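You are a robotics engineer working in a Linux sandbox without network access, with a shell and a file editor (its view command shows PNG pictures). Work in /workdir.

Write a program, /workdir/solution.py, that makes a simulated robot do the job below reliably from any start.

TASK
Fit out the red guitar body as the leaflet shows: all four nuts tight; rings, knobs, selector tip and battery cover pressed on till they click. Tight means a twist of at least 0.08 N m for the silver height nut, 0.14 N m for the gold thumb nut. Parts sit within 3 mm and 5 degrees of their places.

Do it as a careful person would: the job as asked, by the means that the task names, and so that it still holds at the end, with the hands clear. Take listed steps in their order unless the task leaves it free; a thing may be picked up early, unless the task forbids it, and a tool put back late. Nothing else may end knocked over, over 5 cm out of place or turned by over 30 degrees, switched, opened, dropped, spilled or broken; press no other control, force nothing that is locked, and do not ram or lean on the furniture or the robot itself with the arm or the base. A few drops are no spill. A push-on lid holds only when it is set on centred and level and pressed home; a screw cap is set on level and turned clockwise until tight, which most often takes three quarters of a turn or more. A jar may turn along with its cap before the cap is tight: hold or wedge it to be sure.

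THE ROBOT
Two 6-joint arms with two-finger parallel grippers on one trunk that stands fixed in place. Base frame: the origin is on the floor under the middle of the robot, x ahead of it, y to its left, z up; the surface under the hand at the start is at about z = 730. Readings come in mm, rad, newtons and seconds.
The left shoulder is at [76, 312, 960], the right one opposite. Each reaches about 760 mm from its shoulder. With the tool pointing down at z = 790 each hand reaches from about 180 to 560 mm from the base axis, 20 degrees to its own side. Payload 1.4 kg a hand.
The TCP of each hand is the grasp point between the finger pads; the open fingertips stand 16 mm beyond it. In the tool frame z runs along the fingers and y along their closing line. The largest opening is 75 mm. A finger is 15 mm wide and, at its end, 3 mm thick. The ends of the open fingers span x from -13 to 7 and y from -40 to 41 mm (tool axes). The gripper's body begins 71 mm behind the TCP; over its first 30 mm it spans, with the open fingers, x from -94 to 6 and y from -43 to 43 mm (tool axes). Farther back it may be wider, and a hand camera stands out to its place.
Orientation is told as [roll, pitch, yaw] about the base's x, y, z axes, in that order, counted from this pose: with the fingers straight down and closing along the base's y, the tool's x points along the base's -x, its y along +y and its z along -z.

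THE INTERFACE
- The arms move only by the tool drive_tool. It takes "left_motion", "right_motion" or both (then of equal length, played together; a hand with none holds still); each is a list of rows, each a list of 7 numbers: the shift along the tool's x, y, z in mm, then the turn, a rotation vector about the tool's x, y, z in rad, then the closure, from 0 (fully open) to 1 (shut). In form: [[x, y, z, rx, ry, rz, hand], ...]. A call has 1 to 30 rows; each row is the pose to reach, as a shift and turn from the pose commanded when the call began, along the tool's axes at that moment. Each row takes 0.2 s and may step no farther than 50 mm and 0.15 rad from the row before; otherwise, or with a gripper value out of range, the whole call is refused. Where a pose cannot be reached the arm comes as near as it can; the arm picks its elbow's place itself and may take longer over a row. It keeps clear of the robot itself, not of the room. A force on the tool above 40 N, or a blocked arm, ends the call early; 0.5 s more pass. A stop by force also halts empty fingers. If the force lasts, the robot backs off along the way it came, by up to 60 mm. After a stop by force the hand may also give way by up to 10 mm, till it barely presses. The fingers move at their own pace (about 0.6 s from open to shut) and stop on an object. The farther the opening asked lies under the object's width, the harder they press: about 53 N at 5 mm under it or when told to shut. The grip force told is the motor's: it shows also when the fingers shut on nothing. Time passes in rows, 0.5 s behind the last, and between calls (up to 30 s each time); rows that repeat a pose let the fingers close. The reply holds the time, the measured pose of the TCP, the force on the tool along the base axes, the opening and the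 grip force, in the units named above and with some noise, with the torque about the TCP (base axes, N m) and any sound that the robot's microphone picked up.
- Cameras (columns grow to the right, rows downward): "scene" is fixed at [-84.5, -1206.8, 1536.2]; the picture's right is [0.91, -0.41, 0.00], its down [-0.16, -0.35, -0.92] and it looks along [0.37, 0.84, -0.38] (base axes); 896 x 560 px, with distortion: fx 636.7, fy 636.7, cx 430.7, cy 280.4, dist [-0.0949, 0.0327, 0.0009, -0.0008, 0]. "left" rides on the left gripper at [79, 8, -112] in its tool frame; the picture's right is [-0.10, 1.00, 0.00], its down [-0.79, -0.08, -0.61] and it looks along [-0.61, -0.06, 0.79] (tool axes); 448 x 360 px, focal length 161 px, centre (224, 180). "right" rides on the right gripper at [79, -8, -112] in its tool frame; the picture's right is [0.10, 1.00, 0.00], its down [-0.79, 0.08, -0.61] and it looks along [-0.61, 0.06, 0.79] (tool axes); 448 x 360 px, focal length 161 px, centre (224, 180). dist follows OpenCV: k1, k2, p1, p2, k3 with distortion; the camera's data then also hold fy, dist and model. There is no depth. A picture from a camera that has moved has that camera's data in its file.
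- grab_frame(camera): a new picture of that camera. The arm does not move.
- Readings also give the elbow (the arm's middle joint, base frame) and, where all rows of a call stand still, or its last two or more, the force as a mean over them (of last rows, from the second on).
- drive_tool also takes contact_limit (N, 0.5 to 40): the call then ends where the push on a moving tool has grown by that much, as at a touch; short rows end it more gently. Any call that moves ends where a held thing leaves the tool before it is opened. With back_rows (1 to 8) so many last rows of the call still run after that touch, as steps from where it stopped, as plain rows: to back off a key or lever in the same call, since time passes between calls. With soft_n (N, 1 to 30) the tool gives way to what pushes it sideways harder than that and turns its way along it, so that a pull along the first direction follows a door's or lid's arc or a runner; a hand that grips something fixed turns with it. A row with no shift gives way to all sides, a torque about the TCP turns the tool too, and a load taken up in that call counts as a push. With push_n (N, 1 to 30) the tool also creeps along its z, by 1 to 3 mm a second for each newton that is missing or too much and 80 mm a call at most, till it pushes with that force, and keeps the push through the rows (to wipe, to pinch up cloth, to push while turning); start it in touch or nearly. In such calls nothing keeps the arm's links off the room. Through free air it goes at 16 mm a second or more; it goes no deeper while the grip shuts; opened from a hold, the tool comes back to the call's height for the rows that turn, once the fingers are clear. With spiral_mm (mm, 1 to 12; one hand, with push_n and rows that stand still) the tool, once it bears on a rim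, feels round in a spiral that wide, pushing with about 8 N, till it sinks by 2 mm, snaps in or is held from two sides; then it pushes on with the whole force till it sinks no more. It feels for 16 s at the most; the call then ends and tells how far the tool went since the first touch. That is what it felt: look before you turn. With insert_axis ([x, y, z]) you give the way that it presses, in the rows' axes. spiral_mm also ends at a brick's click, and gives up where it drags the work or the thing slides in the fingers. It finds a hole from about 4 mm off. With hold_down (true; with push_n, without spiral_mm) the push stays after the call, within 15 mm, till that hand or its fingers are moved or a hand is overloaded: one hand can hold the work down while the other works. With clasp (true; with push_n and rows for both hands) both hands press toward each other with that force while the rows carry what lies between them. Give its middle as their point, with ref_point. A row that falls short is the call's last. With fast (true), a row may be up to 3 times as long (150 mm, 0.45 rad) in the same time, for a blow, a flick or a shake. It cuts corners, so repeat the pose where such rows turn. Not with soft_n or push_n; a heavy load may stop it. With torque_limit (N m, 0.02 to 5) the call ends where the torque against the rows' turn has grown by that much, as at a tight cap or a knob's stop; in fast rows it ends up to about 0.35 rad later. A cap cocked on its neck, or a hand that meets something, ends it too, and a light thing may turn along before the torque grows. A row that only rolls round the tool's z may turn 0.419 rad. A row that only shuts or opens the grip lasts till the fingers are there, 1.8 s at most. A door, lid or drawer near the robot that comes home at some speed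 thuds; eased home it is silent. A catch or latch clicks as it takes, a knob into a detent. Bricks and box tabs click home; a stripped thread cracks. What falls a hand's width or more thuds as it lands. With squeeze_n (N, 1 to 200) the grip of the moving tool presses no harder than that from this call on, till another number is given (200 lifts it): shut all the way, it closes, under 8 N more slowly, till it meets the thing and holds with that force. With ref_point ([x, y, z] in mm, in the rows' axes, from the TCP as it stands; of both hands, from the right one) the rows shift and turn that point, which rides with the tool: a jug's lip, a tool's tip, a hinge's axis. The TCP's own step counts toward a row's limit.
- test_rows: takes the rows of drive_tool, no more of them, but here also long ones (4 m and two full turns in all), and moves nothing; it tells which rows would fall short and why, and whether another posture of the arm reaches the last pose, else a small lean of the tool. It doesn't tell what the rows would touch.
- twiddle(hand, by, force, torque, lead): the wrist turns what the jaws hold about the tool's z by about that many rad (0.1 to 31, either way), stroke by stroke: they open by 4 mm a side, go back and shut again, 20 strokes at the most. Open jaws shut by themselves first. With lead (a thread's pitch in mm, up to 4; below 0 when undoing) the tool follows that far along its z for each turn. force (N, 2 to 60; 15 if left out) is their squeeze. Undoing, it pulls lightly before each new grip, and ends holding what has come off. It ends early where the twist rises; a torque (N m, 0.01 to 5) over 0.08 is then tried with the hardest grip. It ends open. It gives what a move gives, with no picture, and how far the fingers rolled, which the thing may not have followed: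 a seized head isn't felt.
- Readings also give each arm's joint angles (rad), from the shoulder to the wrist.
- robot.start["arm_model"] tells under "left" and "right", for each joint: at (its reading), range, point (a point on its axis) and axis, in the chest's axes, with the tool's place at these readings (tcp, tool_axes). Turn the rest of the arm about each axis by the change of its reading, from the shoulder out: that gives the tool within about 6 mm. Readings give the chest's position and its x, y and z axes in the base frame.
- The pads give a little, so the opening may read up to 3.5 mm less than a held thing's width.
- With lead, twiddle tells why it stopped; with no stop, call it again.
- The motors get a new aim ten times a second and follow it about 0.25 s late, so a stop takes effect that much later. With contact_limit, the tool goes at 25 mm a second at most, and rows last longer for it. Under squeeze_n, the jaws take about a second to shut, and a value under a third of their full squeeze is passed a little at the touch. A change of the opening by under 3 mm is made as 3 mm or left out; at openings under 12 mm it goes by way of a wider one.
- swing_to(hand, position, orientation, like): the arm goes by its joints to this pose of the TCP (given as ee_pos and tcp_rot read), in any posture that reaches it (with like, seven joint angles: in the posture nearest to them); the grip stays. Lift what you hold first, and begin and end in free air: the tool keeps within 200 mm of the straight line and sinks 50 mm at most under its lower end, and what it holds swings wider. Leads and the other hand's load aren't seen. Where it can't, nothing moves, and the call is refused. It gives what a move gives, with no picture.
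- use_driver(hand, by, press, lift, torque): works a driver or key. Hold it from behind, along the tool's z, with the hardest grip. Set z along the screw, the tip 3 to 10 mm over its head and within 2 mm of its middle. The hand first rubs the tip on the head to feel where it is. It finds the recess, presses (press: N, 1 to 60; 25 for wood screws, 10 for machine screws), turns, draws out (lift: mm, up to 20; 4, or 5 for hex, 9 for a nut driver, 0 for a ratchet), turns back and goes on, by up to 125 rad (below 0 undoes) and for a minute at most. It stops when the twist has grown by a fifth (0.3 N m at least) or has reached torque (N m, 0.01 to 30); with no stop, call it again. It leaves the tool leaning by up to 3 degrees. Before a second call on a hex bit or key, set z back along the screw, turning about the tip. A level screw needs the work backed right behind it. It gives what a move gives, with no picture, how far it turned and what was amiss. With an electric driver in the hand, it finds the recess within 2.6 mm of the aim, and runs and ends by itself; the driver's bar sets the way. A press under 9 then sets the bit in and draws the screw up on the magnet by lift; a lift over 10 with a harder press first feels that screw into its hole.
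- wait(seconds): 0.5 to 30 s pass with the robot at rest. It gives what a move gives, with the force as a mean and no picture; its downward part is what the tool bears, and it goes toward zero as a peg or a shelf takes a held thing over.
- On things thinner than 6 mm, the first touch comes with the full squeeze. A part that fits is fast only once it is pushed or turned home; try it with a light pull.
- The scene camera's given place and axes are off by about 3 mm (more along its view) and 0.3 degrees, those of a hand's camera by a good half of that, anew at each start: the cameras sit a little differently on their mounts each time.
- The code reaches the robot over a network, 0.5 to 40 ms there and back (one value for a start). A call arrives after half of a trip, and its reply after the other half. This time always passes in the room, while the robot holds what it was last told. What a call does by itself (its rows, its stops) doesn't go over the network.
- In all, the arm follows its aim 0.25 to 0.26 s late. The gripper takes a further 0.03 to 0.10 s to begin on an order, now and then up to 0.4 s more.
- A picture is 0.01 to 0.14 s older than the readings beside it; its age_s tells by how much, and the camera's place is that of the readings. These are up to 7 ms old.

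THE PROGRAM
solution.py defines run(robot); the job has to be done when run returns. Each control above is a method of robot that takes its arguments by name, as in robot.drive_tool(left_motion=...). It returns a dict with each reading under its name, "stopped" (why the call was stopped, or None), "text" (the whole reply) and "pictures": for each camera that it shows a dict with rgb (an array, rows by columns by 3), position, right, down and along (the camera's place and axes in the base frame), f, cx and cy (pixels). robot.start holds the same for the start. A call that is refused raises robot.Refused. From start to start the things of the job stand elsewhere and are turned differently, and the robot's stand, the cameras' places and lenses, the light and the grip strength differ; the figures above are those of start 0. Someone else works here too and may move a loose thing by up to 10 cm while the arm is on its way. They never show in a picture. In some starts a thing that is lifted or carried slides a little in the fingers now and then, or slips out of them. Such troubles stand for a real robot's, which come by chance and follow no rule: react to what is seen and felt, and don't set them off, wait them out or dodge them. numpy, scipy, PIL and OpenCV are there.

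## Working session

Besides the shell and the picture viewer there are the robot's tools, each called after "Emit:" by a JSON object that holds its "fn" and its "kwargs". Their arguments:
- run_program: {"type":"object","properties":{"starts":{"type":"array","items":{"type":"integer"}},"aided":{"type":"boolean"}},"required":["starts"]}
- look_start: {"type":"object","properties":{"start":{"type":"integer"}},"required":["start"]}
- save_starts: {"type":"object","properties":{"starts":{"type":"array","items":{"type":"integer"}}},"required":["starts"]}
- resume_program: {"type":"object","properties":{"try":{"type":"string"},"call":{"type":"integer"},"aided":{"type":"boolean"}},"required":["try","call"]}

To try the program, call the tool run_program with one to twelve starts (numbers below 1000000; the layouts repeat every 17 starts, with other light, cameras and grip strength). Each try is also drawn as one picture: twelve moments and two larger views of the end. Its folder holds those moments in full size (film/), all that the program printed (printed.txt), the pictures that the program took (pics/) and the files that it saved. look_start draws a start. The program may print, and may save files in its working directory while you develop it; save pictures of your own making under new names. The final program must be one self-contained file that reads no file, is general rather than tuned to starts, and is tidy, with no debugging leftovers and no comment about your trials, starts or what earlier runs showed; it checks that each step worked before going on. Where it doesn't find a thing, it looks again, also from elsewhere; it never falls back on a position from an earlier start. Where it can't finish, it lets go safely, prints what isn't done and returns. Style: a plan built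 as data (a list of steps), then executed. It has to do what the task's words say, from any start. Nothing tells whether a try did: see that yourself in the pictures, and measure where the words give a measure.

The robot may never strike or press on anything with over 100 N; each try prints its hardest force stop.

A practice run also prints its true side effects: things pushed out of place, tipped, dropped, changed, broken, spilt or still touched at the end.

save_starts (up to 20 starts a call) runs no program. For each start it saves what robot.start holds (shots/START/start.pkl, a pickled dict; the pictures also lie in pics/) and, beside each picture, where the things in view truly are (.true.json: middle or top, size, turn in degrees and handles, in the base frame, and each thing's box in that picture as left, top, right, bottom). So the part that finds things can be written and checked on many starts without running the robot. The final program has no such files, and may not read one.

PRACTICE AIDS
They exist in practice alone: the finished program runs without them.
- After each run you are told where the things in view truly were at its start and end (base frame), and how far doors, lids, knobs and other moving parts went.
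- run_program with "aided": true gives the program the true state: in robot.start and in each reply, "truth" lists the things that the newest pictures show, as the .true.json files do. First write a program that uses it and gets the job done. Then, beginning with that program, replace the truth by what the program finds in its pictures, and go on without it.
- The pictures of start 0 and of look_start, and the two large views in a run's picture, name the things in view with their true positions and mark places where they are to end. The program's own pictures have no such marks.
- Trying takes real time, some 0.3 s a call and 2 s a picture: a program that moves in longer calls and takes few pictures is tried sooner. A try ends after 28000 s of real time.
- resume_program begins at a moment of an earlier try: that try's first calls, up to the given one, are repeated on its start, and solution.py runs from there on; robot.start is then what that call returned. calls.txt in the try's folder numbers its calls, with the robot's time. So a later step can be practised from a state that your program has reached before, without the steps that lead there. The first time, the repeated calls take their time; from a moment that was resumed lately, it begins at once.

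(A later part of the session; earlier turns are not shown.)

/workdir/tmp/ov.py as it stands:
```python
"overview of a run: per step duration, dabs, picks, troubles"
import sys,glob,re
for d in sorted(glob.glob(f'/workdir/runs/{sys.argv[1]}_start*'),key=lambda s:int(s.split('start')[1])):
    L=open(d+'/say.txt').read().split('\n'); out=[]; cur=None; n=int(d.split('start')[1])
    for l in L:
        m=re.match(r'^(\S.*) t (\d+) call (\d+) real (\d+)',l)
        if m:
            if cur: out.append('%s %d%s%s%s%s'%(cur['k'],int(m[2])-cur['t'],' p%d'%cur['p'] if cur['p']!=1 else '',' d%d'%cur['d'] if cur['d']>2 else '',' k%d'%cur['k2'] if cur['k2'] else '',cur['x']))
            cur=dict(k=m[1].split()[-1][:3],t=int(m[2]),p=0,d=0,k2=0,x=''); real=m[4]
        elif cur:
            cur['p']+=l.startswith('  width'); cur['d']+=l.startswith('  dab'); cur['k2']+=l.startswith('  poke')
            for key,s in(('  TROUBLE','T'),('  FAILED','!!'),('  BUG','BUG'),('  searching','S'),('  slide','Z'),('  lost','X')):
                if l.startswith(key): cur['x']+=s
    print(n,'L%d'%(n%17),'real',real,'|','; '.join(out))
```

```bash
cd /workdir && ls && wc -l dev/*.py && tail -3 tmp/net4.log && python3 tmp/ov.py 030 | cut -c1-250 | head -60
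```

```text
b.sh
bak
build.py
data
dev
dev_028
dev_030
dev_ctx6
exp
label.py
label2.py
label3.py
label4.py
lib.py
net.py
off.py
pack.py
pics
r.sh
rl.py
runs
shots
solution.py
start0
tmp
tools.py
truthlist.py
vl.py
   242 dev/10_geom.py
   162 dev/20_shapes.py
   201 dev/25_kinds.py
   142 dev/30_fit.py
   189 dev/40_arm.py
   276 dev/45_hand.py
    75 dev/50_body.py
   223 dev/55_plan.py
   214 dev/60_see.py
   537 dev/70_act.py
    81 dev/80_job.py
   835 dev/95_weights.py
    28 dev/base0.py
    73 dev/base1.py
    25 dev/kin0.py
  3303 total
30000 4687s loss 0.2102 up 0.127 [0.99 0.83 0.5  0.82 0.71 0.85 0.84 0.78 0.85 0.72 0.77 0.52 0.42 0.6 ]
35000 5106s loss 0.1998 up 0.107 [0.99 0.77 0.51 0.73 0.52 0.88 0.85 0.79 0.84 0.73 0.73 0.74 0.25 0.66]
40000 5511s loss 0.1955 up 0.136 [0.99 0.83 0.62 0.85 0.66 0.87 0.88 0.78 0.87 0.76 0.71 0.69 0.37 0.69]
119 L0 real 2247 | nut 558 d4; nut 412; tai 75; bri 108 p2TX; nut 481; nut 414; pic 73; pic 85; rin 82; rin 86; bat 133 p2; sel 55; pla 73; cov 158 p2; tip 104 p2; kno 92; kno 79
120 L1 real 2377 | nut 547; nut 472; tai 64; bri 59; nut 589 p2 d3; nut 433; pic 69; pic 82; rin 244 p2T; rin 113 p2; bat 124 p2; sel 79; pla 70; cov 106; tip 95 p2; kno 66; kno 97 d3
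121 L2 real 2662 | nut 511; nut 386; tai 58; bri 55; nut 563 p2 d3; nut 924 p3 d28TT; pic 71; pic 94; rin 115 p2; rin 61; bat 126 p2; sel 112 d4; pla 127 p2; cov 150 p2; tip 103 p2; kno 120 p2; kno 157 d8
122 L3 real 4200 | nut 468; nut 370; tai 64; bri 64; nut 531; nut 3638 p2TTTTT!!; pic 81; pic 144 p2; rin 107 p2; rin 61; bat 145 p2; sel 83; pla 125 p2; cov 133 p2; tip 35 p0
124 L5 real 2279 | nut 501 d3; nut 384 d4; tai 47; bri 67; nut 478 d3; nut 551 p2 d6; pic 63; pic 136 p2; rin 62; rin 130 p2; bat 121 p2; sel 104 p2T; pla 67; cov 123 p2; tip 172 p3; kno 70; kno 57
125 L6 real 2047 | nut 435; nut 360; tai 107 p2; bri 51; nut 460; nut 405; pic 151 p3; pic 93; rin 294 p3 d6T; rin 79; bat 64; sel 68; pla 117 p2; cov 100; tip 98 p2; kno 47; kno 67
126 L7 real 4203 | nut 602; nut 452; tai 155ZZ; bri 93; nut 540; nut 523 p2; pic 360 p2ZTT; pic 82; rin 206 d5; rin 131 p2; bat 122 p2; sel 62; pla 160 p2; cov 130 p2; tip 95 p2; kno 58; kno 2347 p7 d118TTTT
127 L8 real 2665 | nut 523; nut 499 p2; tai 54; bri 69; nut 579 p2 d3TX; nut 382 p5TTTTT!!; pic 68; pic 156 p2; rin 125 p2; rin 54; bat 135 p2; sel 53; pla 135 p2; cov 135 p2; tip 116 p2; kno 114 p2; kno 135 p2
128 L9 real 3761 | nut 369; nut 344; tai 49; bri 45; nut 373; nut 3288 p3 d26TTTTT!!; pic 67; pic 70; rin 116 p2; rin 50; bat 160 p3TX; sel 52; pla 133 p3TX; cov 111 p2; tip 90 p2; kno 100 d4; kno 78
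129 L10 real 3670 | nut 555 p2; nut 467; tai 275 d12; bri 82; nut 2316 p5 d99TTTT; nut 470; pic 123 p2; pic 172 p2; rin 148 p2; rin 115 p2; bat 55; sel 60; pla 122 p2; cov 130 p2 d3; tip 84 p2; kno 111 p2; kno 72
130 L11 real 2419 | nut 665; nut 504; tai 67; bri 87; nut 667; nut 529 d3; pic 116 p2; pic 151 p2; rin 145 p2; rin 112 p2; bat 136 p2; sel 51; pla 108; cov 195 p2; tip 113 p2; kno 65; kno 86
131 L12 real 1851 | nut 365; nut 369; tai 51; bri 50; nut 416; nut 386 d3; pic 59; pic 132 p2; rin 108 p2; rin 59; bat 87; sel 67; pla 119 p2; cov 126 p2; tip 104 p2; kno 74; kno 93 d3
```

```bash
cd /workdir && cat dev/70_act.py
```

```text
# ---------------------------------------------------------------- handling the parts

HOVER = 42.0  # how far over a grasp the hand takes its last look
NUT_TURNS = 6  # from the first thread to the stop
FREE_TWIST = 0.17  # about the most (N m) that the joints' friction adds to the twist that is read
SIDE_VIEWS = ((-30, 0, 230, 0.3, 0.9, 0), (-60, 0, 210, 0.1, 1.5, 0.3), (0, -30, 210, 0.6, 0.4, -0.3),
              (-40, 0, 200, 0, -0.5, 0.3), (-30, 0, 220, 0.4, -1.4, -0.1), (-60, -20, 190, 0.7, -0.3, 0.1))
SURVEY = ((0, -190), (220, -140), (430, -140), (430, 90), (240, 90), (60, 140))  # mirrored for the left hand


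class Bench:
    """The two hands, what is known of the parts, and the skills to handle them."""

    def __init__(self, robot):
        self.hands = [Hand(robot, side) for side in ("left", "right")]
        self.parts, self.busy, self.chart, self.bare = [], None, None, Ground([])
        self.body_marks = {name: (shape, np.eye(4)) for name, shape in {**POCKETS, "posts": POSTS}.items()}
        self.fixed_marks = [(BOARD_EDGE, np.eye(4)), *self.body_marks.values()]
        self.shift = np.eye(4)  # how far the body has moved between its pegs
        self.trying, self.failed = None, []  # tool poses
        self.doubts = []  # the kinds and places that a close look did not bear out

    @property
    def clicks(self):
        return sum(hand.clicks for hand in self.hands)

    def ground(self, part):
        """Everything but this part and what else it may have been taken for."""
        return Ground([other for other in self.parts if other is not part and (
            other.fitted or np.linalg.norm(other.place - part.place) > 0.6 * (other.kind.girth + part.kind.girth))], self.failed)

    def loosen(self, shift):
        for hand in self.hands:
            hand.geometry.loosen(shift)

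    def use(self, hand):
        """Get the other hand out of the way."""
        if self.busy not in (None, hand):
            self.busy.travel(PARKED, 0)
        self.busy = hand

    # Looking

    def screens(self):
        return FIXTURES + [(part.kind.shape, part.pose) for part in self.parts if part.fitted]

    def look(self, hand):
        """A picture that puts the hand into the frame of the board."""
        view = hand.look()
        learn_from(hand, view, self.fixed_marks, self.screens())
        return view

    def look_at_body(self, hand):
        """A picture that puts the hand into the frame of the body."""
        view = hand.look()
        found = learn_from(hand, view, list(self.body_marks.values()), self.screens(), self.shift, BODY_PLAY)
        if found is not None:
            self.shift = levelled(found, 0)
        return view

    def watch(self, hand, keep=None):
        """Look, and bring the list of the loose parts, but for one to keep, in line with what is seen."""
        view = self.look(hand)
        self.chart.add(view, self.screens())
        earlier, self.parts = self.parts, [part for part in self.parts if part.fitted or part is keep]
        for kind in KINDS:
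            taken = [part.place for part in self.parts if part.kind is kind]
            spare = min(2, sum(other is kind for other, _ in self.doubts))
            for spot in self.chart.spots(kind, taken, kind.count - len(taken) + spare):
                same = [part for part in earlier if part.kind is kind and part not in self.parts
                        and np.linalg.norm((part.place - spot)[:2]) < 14 + 0.3 * kind.radius]
                part = same[0] if same else Part(kind, resting(kind, np.eye(3), spot))
                distance = np.linalg.norm(view.eye - spot)
                if distance < min(0.75 * part.seen_at, 330) and view.shows(spot[None] + 7 * Z, 12)[0]:
                    part.pose, part.seen_at = locate(kind, [view], self.bare, spot, False)[1], distance
                self.parts.append(part)
        return view

    def face(self, hand, target, distance, *angles, floor=SAFE_Z):
        """Turn a hand's camera on a spot; False if the arm can't."""
        goal = hand.reachable_gaze(np.array(target, float), distance, *angles, floor=floor)
        if goal is not None:
            self.use(hand)
            hand.opening = FULL_OPENING
            hand.travel(goal, 4)
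        return goal is not None

    def watch_spot(self, hand, *how, **options):
        return self.watch(hand) if self.face(hand, *how, **options) else None

    def survey(self, hand, turn=0.0):
        for x, y in SURVEY:
            self.watch_spot(hand, (-hand.chain.mirror * x, y, BOARD_Z - BODY_Z), 240, 0.1, turn)

    def start_up(self):
        """Let each arm learn where it truly is over the body, and find the parts."""
        for hand in sorted(self.hands, key=lambda hand: hand.q[0]):
            hand.travel(PARKED, 0)
        for hand in self.hands:
            self.use(hand)
            hand.relax()
            hand.geometry.fit_mount([hand.robot.start["pictures"][hand.side]], FULL_OPENING)
            find_body(hand, self.fixed_marks)
            hand.ground, self.chart = self.bare, self.chart or Chart(self.bare, hand.geometry.body)
            for x, y, *how in SIDE_VIEWS:
                self.watch_spot(hand, (x, y, 0), *how)
            self.survey(hand)
        del self.fixed_marks[1:]
        self.loosen(0)

    def nearest_hand(self, place):
        return min(self.hands, key=lambda hand: np.linalg.norm(place - hand.shoulder) - 60 * (hand is self.busy))

    def find(self, kind, near=None):
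        """A loose part of this kind; if none is known, the bench is searched again from other sides."""
        def doubts(part):
            return sum(other is kind and np.linalg.norm(place - part.place) < 30 for other, place in self.doubts)

        for turn in (0.9, -0.9, 0.0, None):
            loose = [part for part in self.parts if part.kind is kind and not part.fitted and doubts(part) < 4]
            if loose:
                return min(loose, key=lambda part: doubts(part) + (0 if near is None else min(np.linalg.norm(part.place - near) / 60, 1.5)))
            if turn is not None:
                say(f"  searching for the {kind.name}")
                self.chart.weight *= 0.1
                self.doubts = []
                for hand in sorted(self.hands, key=lambda hand: hand is not self.busy):
                    self.watch_spot(hand, (-40, 0, 0), 220, 0.1, turn)
                    self.survey(hand, turn)
        raise Trouble(f"no {kind.name} was found")

    def examine(self, part, views, ground):
        """Find a loose part's pose in these views; False unless they all show it there."""
        kind = part.kind
        pose = locate(kind, views, ground, part.place)[1]
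        likeness = np.array([Likeness(kind, [view], pose[:3, 3]).of(pose) for view in views])
        edges = np.array([fit([view], kind.shape, pose, spread(0.5, 0.01), (2,)).score for view in views])
        shown = ((likeness > max(0.15, 0.3 * likeness.max())) | (edges > 0.5)).all()
        shown &= (likeness + 2 * np.maximum(edges - 0.6, 0)).max() > 0.15
        note(tag="examine", kind=kind.name, spot=part.place.copy(), pose=pose, shown=shown, views=[(view.n, view.pose, view.tool) for view in views], parts=[(other.kind.name, other.pose) for other in self.parts if other.fitted])
        part.pose, part.seen_at = (pose, 0) if shown else (part.pose, 200)
        say(f"  seen {likeness.round(2).tolist()} {edges.round(2).tolist()} {pose[:3, 3]} T{np.degrees(angle(pose[:3, 2], Z)):.0f} {against_truth(self.busy, Part(kind, pose))}")
        return shown

    # Taking and setting down

    def sight(self, step, goal, near, move_cost):
        """Look at a loose part from aside and from over it; gives the part and the move that takes it."""
        kind, hand, blocked = step.kind, None, 0
        for turn in (0.8, -0.8, 0.0) * 3:
            part = self.find(kind, near)
            if hand is None or np.linalg.norm(part.place - near) > 60:
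                hand = self.nearest_hand(part.place)
            near, move = part.place, None
            views = [self.watch_spot(hand, near, 175, 0.0, turn, floor=near[2] + 45)]
            if views[0] is None:
                self.chart.forget(kind, near, kind.radius + 20)
                self.parts.remove(part)
            for _ in range(4):
                ground, planned = self.ground(part), part.pose
                if part not in self.parts:
                    break
                if not self.examine(part, views[-3:], ground):
                    if len(views) == 1 or not self.examine(part, views[-1:], ground):
                        self.doubts.append((kind, near))
                        break
                    del views[:-1]
                pose = kind.nearest(part.pose, planned)
                if move and apart(pose, planned, 25) < 2.5:
                    move.tool = pose @ inv(planned) @ move.tool
                    return part, move
                earlier, move = move, plan_move(self.hands, ground, part, step, goal, hand, move_cost)
                if move is None:
                    blocked += 1
                    if blocked % 2 == 0:
                        near = self.slide(part)
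                    break
                if move.hand is not hand:
                    hand = move.hand
                    break
                if earlier and apart(earlier.tool, move.tool) < 20:
                    return part, move
                hand.opening, self.trying = ground.opening(hand.geometry, move.tool, move.width), move.tool
                hand.travel(raised(move.tool, HOVER), 3)
                views.append(self.watch(hand, part))
        raise Trouble(f"no way was found to take the {kind.name}")

    def touch(self, hand, tool, look):
        """Set shut fingers on a thing."""
        self.use(hand)
        hand.opening, self.trying = 0.0, tool
        hand.travel(raised(tool, HOVER), 3)
        look(hand)
        hand.settle(raised(tool, 12), 1.5)
        hand.glide(tool)

    def slide(self, part):
        """Draw a part that can't be taken where it lies over the bench; gives where it should be then."""
        ground = self.ground(part)
        shift = plan_slide(self.hands, ground, part)
        if shift is None:
            raise Trouble(f"there is no room to take the {part.kind.name}")
        _, hand, tool = plan_touch(self.hands, ground, top_of(part), shift)
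        say(f"  slide by {shift} {hand.side} tilt {np.degrees(angle(tool[:3, 2], -Z)):.0f}")
        self.touch(hand, tool, self.look)
        for share in np.linspace(0, 1, int(np.linalg.norm(shift) / 40) + 2):
            miss = hand.glide(frame(share * shift) @ tool, 4 * (0.5 * unit(share * shift) - Z), shake=())
            say(f"    miss {miss[:3]} {reading(hand)}")
        hand.rise(HOVER)
        self.chart.forget(part.kind, part.place, part.kind.radius + 25)
        self.parts.remove(part)
        self.watch_spot(hand, part.place + shift, 230)
        return part.place + shift

    def pick(self, part, move):
        hand, self.trying = move.hand, move.tool
        hand.opening = self.ground(part).opening(hand.geometry, move.tool, move.width)
        miss = hand.come_down(move.tool, 20, 1.5)
        say(f"  {hand.side} tilt {np.degrees(angle(move.tool[:3, 2], -Z)):.0f} final {move.final} opening {hand.opening:.0f} miss {miss[:3]}")
        if np.linalg.norm(miss) > 4:
            raise Trouble(f"the fingers did not get round the {part.kind.name}")
        hand.grip(0, squeeze_n=200)
        say(f"  width {hand.width} of {move.width}")
        if not -3.6 < hand.width - move.width < 2.5 or hand.width < 1:
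            raise Trouble(f"the {part.kind.name} did not lie between the fingers as planned")
        hand.load, hand.hold = part, inv(move.tool) @ part.pose
        hand.hold[::2, 3] = (inv(hand.pose) @ part.pose)[::2, 3]
        hand.grasp = hand.hold
        self.chart.forget(part.kind, part.place, part.kind.radius + 25)
        hand.rise(35)
        self.trying = None
        self.refit_load(hand, self.look(hand))

    def refit_load(self, hand, view):
        """Bring the hold up to date with a picture; gives how far the load has moved in the fingers."""
        part, start, R = hand.load, view.tool @ hand.hold, view.tool[:3, :3]
        sight = unit(start[:3, 3] - view.eye)
        cov = in_axes(R, spread([1.2, 0.5, 1.2], [0.01, 0.02, 0.015]))
        cov[:3, :3] -= 0.9 * np.outer(cov[:3, :3] @ sight, cov[:3, :3] @ sight) / (sight @ cov[:3, :3] @ sight)
        result = fit([view], part.kind.shape, start, cov, (4, 3, 2), view.tool @ hand.grasp)
        likeness, steps = Likeness(part.kind, [view], start[:3, 3]), RANDOM.normal(size=(300, 2))
        slid = evolve(likeness, Rotation.from_rotvec(steps[:, :1] * 0.15 * R[:, 1]).as_matrix() @ start[:3, :3],
                      start[:3, 3] + steps[:, 1:] * 4 * Z, 1.5 * Z, 0.06 * R[:, 1], (1.2, 1.2, 0.5, 0.5, 0.5), along=True)
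        other = fit([view], part.kind.shape, slid, cov, (2, 2))
        gain = likeness.of(other.pose) - likeness.of(result.pose)
        if gain > 0.15 and other.score > result.score + 0.08 and other.found > 1.2 * result.found:
            result, hand.grasp = other, inv(view.tool) @ other.pose
        moved = apart(start, result.pose, part.kind.radius)
        note(tag="load", twist=twist_to(hand.hold, inv(view.tool) @ result.pose), score=result.score, pose=result.pose, view=view.pose, kind=part.kind.name)
        if result.score > 0.3:
            hand.hold = inv(view.tool) @ result.pose
        part.pose = view.tool @ hand.hold
        say(f"    load {result.score:.2f} found {result.found:.0f}/{other.found:.0f} value {likeness.of(result.pose):.2f} gain {gain:.2f} moved {moved:.1f} {against_truth(hand, part)}")
        return moved

    def put(self, hand, target):
        """Set the load down on the bench, aslant if it has to be and will fall upright."""
        part = hand.load
        kind, ground = part.kind, self.ground(part)
        spot = np.r_[target[:2, 3], ground.height(target[:2, 3])]
        slants = np.linspace(-1, 1, 17) * kind.topple * (target[2, 2] > 0.9)
        turns = [target @ alike @ frame(R=rot(slant * hand.hold[1, :3])) for slant in slants for alike in kind.alike]
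        tools = np.array([resting(kind, T[:3, :3], spot) for T in turns]) @ inv(hand.hold)
        cost, lift = pose_costs(hand, ground, tools, hand.width, 4, spare=0.02)
        cost += 5 * np.abs(slants).repeat(len(kind.alike))
        if not np.isfinite(cost.min()):
            raise Trouble(f"the {kind.name} can't be set down in this hold")
        tool = raised(tools[cost.argmin()], lift[cost.argmin()])
        self.trying = tool
        hand.travel(raised(tool, 28), 1)
        hand.settle(raised(tool, 14), 2.5)
        miss = hand.glide(tool)
        say(f"  put at {spot} tilt {np.degrees(angle(tool[:3, 2], -Z)):.0f} slant {np.degrees(slants[cost.argmin() // len(kind.alike)]):.0f} lift {lift[cost.argmin()]:.1f} miss {miss[:3]}")
        if miss[2] > 6:
            hand.rise(HOVER)
            raise Trouble(f"something was in the way of setting the {kind.name} down")
        part.pose, part.seen_at, self.trying = resting(kind, target[:3, :3], spot), np.inf, None
        self.let_go(hand)
        self.chart.expect(part)
        hand.rise(HOVER)
        self.watch(hand)
        return spot

    def let_go(self, hand):
        part, hand.load = hand.load, None
        for opening in (hand.width + 5, self.ground(part).opening(hand.geometry, hand.pose, hand.width + 1)):
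            hand.grip(opening)

    def fetch(self, step, goal):
        """Take a part in a hold in which it can be fitted, setting it down between holds if need be; gives the hand."""
        near = None
        for moves in range(7):
            part, move = self.sight(step, goal, near, MOVE_COST * (1 + moves))
            self.pick(part, move)
            if move.final:
                return move.hand
            near = self.put(move.hand, move.target)
        raise Trouble(f"no good hold of the {step.kind.name} was found")

    def recover(self):
        """After a trouble, rise clear, and set a part that is still held down on the bench."""
        hand = self.busy
        hand.relax()
        self.loosen(1.5)
        if hand.load and hand.width < 1:
            say("  lost the load")
            self.parts.remove(hand.load)
            hand.load = None
        elif self.trying is not None:
            self.failed.append(self.trying)
        place, self.trying = hand.pose[:3, 3], None
        if hand.load is None and hand.opening == 0:
            hand.grip(hand.width + 2 * LEAST_ROOM, squeeze_n=200)
        with contextlib.suppress(Trouble):
            hand.rise(max(-hand.headroom(hand.pose), 5))
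        if hand.load is None:
            self.watch_spot(hand, [*place[:2], BOARD_Z - BODY_Z], 230)
            return
        self.refit_load(hand, self.look(hand))
        targets = self.ground(hand.load).rests(hand.load.kind, hand.geometry.body)
        for target in sorted(targets, key=lambda T: np.linalg.norm(T[:3, 3] - place) - 300 * T[2, 2]):
            with contextlib.suppress(Trouble):
                if hand.load:
                    self.put(hand, target)

    # Fitting

    def refit_base(self, hand, view, part):
        cov = spread([1.0, 1.0, 0.3], [0.003, 0.003, 0.02]) + hand.geometry.doubt(hand.q, hand.lag, part.place)
        result = fit([view], part.kind.shape, part.pose, cov, (3, 2, 2), screens=self.screens())
        note(tag="fit", score=result.score, pose=result.pose, view=view.pose, kind=part.kind.name)
        say(f"    base {result.score:.2f} {result.pose[:3, 3]}")
        return result.pose if result.score > 0.4 else part.pose

    def insert(self, hand, step, base):
        """Bring the load over its place and dab it on the rim, each time where the hole most likely is, till it sinks in."""
        part = hand.load
        tools = step.goal(base) @ part.kind.placings @ inv(hand.hold)
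        cost, lift = pose_costs(hand, self.ground(part), tools, hand.width, step.drop + 1, spare=0.02)
        if not np.isfinite(cost.min()):
            raise Trouble(f"the {part.kind.name} can't be brought to its place in this hold")
        tool, lift = tools[cost.argmin()], lift[cost.argmin()]
        goal, self.trying = tool @ hand.hold, tool
        say(f"  fitting at tilt {np.degrees(angle(tool[:3, 2], -Z)):.0f} lift {lift:.1f}")

        def aim():
            view = self.look_at_body(hand)
            moved = self.refit_load(hand, view)
            shift = self.refit_base(hand, view, base) @ inv(base.pose) if base else np.eye(4)
            return frame(apply(shift, goal[:3, 3]), levelled(shift, 0)[:3, :3] @ goal[:3, :3]) @ inv(hand.hold), moved

        top, enough, jams, clicks = step.entry, min(0.6 * step.entry, 5.0), 0, self.clicks
        shallow = top < 6  # such a part is known to be in only by its click, or against the rim's height as it was felt
        hand.travel(raised(tool, top + 24), 3)
        hand.settle(raised(aim()[0], top + 11), 2)
        grid = np.stack(np.meshgrid(*[np.arange(-6, 6.1, 0.25)] * 2), -1)
        far = (grid ** 2).sum(-1) - 0.5 * (grid @ tool[:2, 0]) ** 2
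        belief = fresh = np.exp(-far / (2 * 1.1 ** 2)) + 0.08 * np.exp(-far / (2 * 2.5 ** 2))
        for attempt in range(24):
            tool, moved = aim()
            belief = fresh if moved > 2.5 else belief
            feeling = shallow and not step.clicks and attempt == 0
            offset = 4.5 * unit(tool[:2, 1]) if feeling else grid.reshape(-1, 2)[cv2.GaussianBlur(belief, (0, 0), 3).argmax()]
            landed, now = self.dab(hand, tool, offset, top)
            say(f"  dab {attempt} aim {offset} top {top:.1f} landed {landed} now {now}")
            entered = now[2] < top - enough and np.linalg.norm(now[:2]) < 7 and not feeling
            if step.clicks and self.clicks == clicks and (entered or shallow):
                hand.press(step.clicks)
            if self.clicks > clicks:
                return
            jams += entered and not (shallow and step.clicks)
            if entered and not step.clicks and (self.sink(hand, tool, lift) or jams > 1):
                return
            belief = belief * (1 - 0.6 * np.exp(-(((grid - landed[:2]) ** 2).sum(-1) / 1.2 ** 2) ** 2))
            top = now[2] if feeling else max(top, min(now[2], top + 2))
            hand.glide(raised(hand.pose, tool[2, 3] + top + 9 - hand.pose[2, 3]), shake=())
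            if jams > 4:
                break
        raise Trouble(f"the {part.kind.name} did not go in")

    def dab(self, hand, tool, offset, top):
        """Come down on one spot and stir; gives where the tool landed and where it got to, from its goal."""
        hand.settle(hand.over(frame(tool[:3, 3] + [*offset, top], tool[:3, :3]), 8), 1.0)
        clicks = self.clicks
        hand.dip(hand.pose[2, 3] - tool[2, 3] - top + 5)
        landed = now = twist_to(tool, hand.pose)[:3]
        for _ in range(4):
            if now[2] < top - 6 or self.clicks > clicks:
                break
            hand.wiggle()
            before, now = now, twist_to(tool, hand.pose)[:3]
            if before[2] - now[2] < 0.7:
                break
        return landed, now

    def sink(self, hand, tool, lift):
        """Lower a load that has entered its hole, as far as the fingers can follow; False if it sticks."""
        goal = frame([*hand.pose[:2, 3], tool[2, 3] + lift], tool[:3, :3])
        left = hand.glide(raised(goal, -1.5))[2] - 1.5 if hand.pose[2, 3] > goal[2, 3] + 2 else 0
        for force in (2, 4, 6, 8):
            say(f"  sink left {left:.1f} {reading(hand)}")
            if left < 1.5:
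                break
            hand.wiggle(force, 4)
            left = hand.pose[2, 3] - goal[2, 3]
        return left < 4

    def place(self, step):
        """Fetch a part, put it in its place, press it on if it is to click, and let go; gives the part."""
        base = next((part for part in self.parts if part.fitted and part.kind is step.on), None)
        hand = self.fetch(step, step.goal(base))
        self.doubts = []
        part, clicks = hand.load, self.clicks
        try:
            self.insert(hand, step, base)
        except Trouble:
            if not step.clicks or self.clicks <= clicks:
                raise
        part.pose = step.goal(base) if step.kind.round else step.kind.nearest(step.goal(base), hand.pose @ hand.hold)
        part.seat, part.fitted, self.trying = frame(step.seat), True, None
        self.let_go(hand)
        hand.rise(HOVER)
        return part

    def inspect(self, part, home):
        """Where a part truly sits that should be at home, from one view or, in doubt, from more; None if it is not there."""
        hand, kind, views = self.busy, part.kind, []
        for turn in (None, 1.2, -1.2):
            if turn is None or self.face(hand, home[:3, 3], 150, 0.2, turn):
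                views.append(self.look_at_body(hand))
                seated = fit(views, kind.shape, home, spread([1, 1, 0.5], [0.005, 0.005, 0.02]), (3, 2, 2), home, self.screens())
                others = [fit(views, kind.shape, raised(home, high), spread([1, 1, 4], [0.05, 0.05, 0.02]), (3, 2, 2), home,
                              self.screens()) for high in (3, 7, 12)]
                other = max(others, key=lambda result: result.found)
                best = other if other.score > seated.score + 0.1 and other.found > 1.15 * seated.found else seated
                note(tag="fit", score=best.score, pose=best.pose, view=views[-1].pose, kind=kind.name)
                say(f"  inspect {seated.score:.2f}/{other.score:.2f} found {seated.found:.0f}/{other.found:.0f} like {Likeness(kind, views, home[:3, 3]).of(best.pose):.2f} off {twist_to(home, best.pose) * [1, 1, 1, 57, 57, 57]} {truth_only(hand, part)}")
                if best.score > 0.4 and sits(kind, best.pose, home):
                    break
        return best.pose if best.score > 0.4 or Likeness(kind, views, home[:3, 3]).of(best.pose) > 0 else None

    def poke(self, part, side):
        """Press on a part's top, toward this side, with shut fingers."""
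        point = top_of(part, side)
        _, hand, tool = plan_touch(self.hands, self.ground(part), point)
        if hand is not None:
            say(f"  poke at {point} {hand.side} tilt {np.degrees(angle(tool[:3, 2], -Z)):.0f}")
            self.touch(hand, tool, self.look_at_body)
            hand.wiggle(5, 2)
            say(f"    felt {hand.pose[2, 3] - tool[2, 3]:.1f}")
            hand.rise(HOVER)
            hand.grip(40)

    def make_sure(self, part, step):
        """See that a part that has not clicked sits in its place; if not, help it down, or give it up as loose."""
        home = part.pose
        for side in (0 * X, X, -X, None):
            pose = home if step.clicks or part.turned else self.inspect(part, home)
            if pose is not None and sits(part.kind, pose, home):
                if step.covers:
                    part.pose = levelled(pose, home[2, 3])
                    self.body_marks[step.covers] = (part.kind.shape, part.pose)
                return
            if pose is None or side is None:
                break
            uphill = unit(-pose[:3, 2] * [1, 1, 0] + 0.05 * side) * (pose[2, 2] < 0.997 or side.any())
            part.pose = pose
            try:
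                self.poke(part, 0.6 * part.kind.radius * uphill)
            finally:
                part.pose = home
        self.parts.remove(part)
        raise Trouble(f"the {part.kind.name} did not come to sit in its place")

    def tighten(self, nut, step):
        """Screw a nut down, stroke by stroke, till it resists with more than its twist in two grips running."""
        plan = plan_stroke(self.hands, self.ground(nut), nut)
        if plan is None:
            raise Trouble(f"no way was found to turn the {nut.kind.name}")
        hand, tool, arc = plan
        centre, width, whole = nut.seat[:3, 3], nut.kind.pinches[0].width, 2 * np.pi * NUT_TURNS
        self.use(hand)
        hand.opening, self.trying = width + 2 * NUT_ROOM, tool
        hand.travel(raised(tool, HOVER), 3)
        say(f"  strokes {hand.side} tilt {np.degrees(angle(tool[:3, 2], -Z)):.0f} turn {np.degrees(arc):.0f}")
        nut.turned, firm_grips = min(nut.turned, whole), 0
        for stroke in range(int(1.3 * whole / arc) + 4):
            if stroke % 3 == 0 or nut.turned > whole - 0.5:
                self.look_at_body(hand)
            high = step.thread * max(0, 1 - (nut.turned + arc / 2) / whole)
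            start, nut.pose = raised(tool, high), raised(nut.seat, high)
            miss = hand.come_down(start, 13, 1.8)
            if np.linalg.norm(miss) > 5:
                raise Trouble(f"the fingers did not get round the {nut.kind.name}")
            hand.grip(0, squeeze_n=200)
            say(f"    miss {miss} w {hand.width} {truth_only(hand, nut)}")
            if abs(hand.width - width + 1.3) > 2.6:
                raise Trouble(f"the {nut.kind.name} was not between the fingers")
            made, firm = self.stroke(hand, nut, start, arc, step.twist, firm_grips)
            firm_grips = firm_grips + 1 if firm else 0
            hand.grip(width + 2 * NUT_ROOM)
            end = about(centre, -made) @ raised(start, 18)
            hand.glide(end, shake=(), step=8)
            if firm_grips >= (2 if nut.turned > 0.97 * whole else 4):
                hand.rise(HOVER - 18)
                self.loosen(1.5)
                nut.pose, self.trying = nut.seat, None
                pose = None if nut.turned > 0.97 * whole else self.inspect(nut, nut.seat)
                if pose is None or pose[2, 3] < centre[2] + 2.5:
                    return
                raise Trouble(f"the {nut.kind.name} stuck before it was down")
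            hand.circle(end, centre, made)
        raise Trouble(f"the {nut.kind.name} did not come tight")

    def stroke(self, hand, nut, start, arc, twist, wary):
        """Turn a gripped nut, in small steps near its stop; gives how far, and whether it resisted with the twist."""
        centre, width, made = nut.seat[:3, 3], hand.width, 0.0
        limit = np.percentile(nut.twists + 5 * [FREE_TWIST], 85) + twist + 0.06
        while made < arc - 0.1 and abs(hand.width - width) < 2:
            free = 2 * np.pi * NUT_TURNS - 1.0 - nut.turned
            slipping = abs(hand.width - width) > 0.6
            piece = min(0.2 if wary or slipping else np.clip(free, 0.2, 1.4), arc - made)
            felt = hand.circle(about(centre, -made) @ start, centre, -piece, 2.0)
            made, nut.turned = made + piece, nut.turned + piece
            say(f"    turned {nut.turned / 2 / np.pi:.2f} twist {felt:.2f} of {limit:.2f} w {hand.width} off {twist_to(about(centre, -made) @ start, hand.pose) * [1, 1, 1, 57, 57, 57]}")
            if felt > limit:
                return made, True
            if free > 1.4:
                nut.twists.append(felt)
        return made, False


def sits(kind, pose, home):
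    miss = twist_to(home, pose)
    return np.linalg.norm(miss[:3] * [0.7, 0.7, 1]) < 2.8 and np.linalg.norm(miss[3:]) < max(0.07, 2.2 / kind.radius)
```

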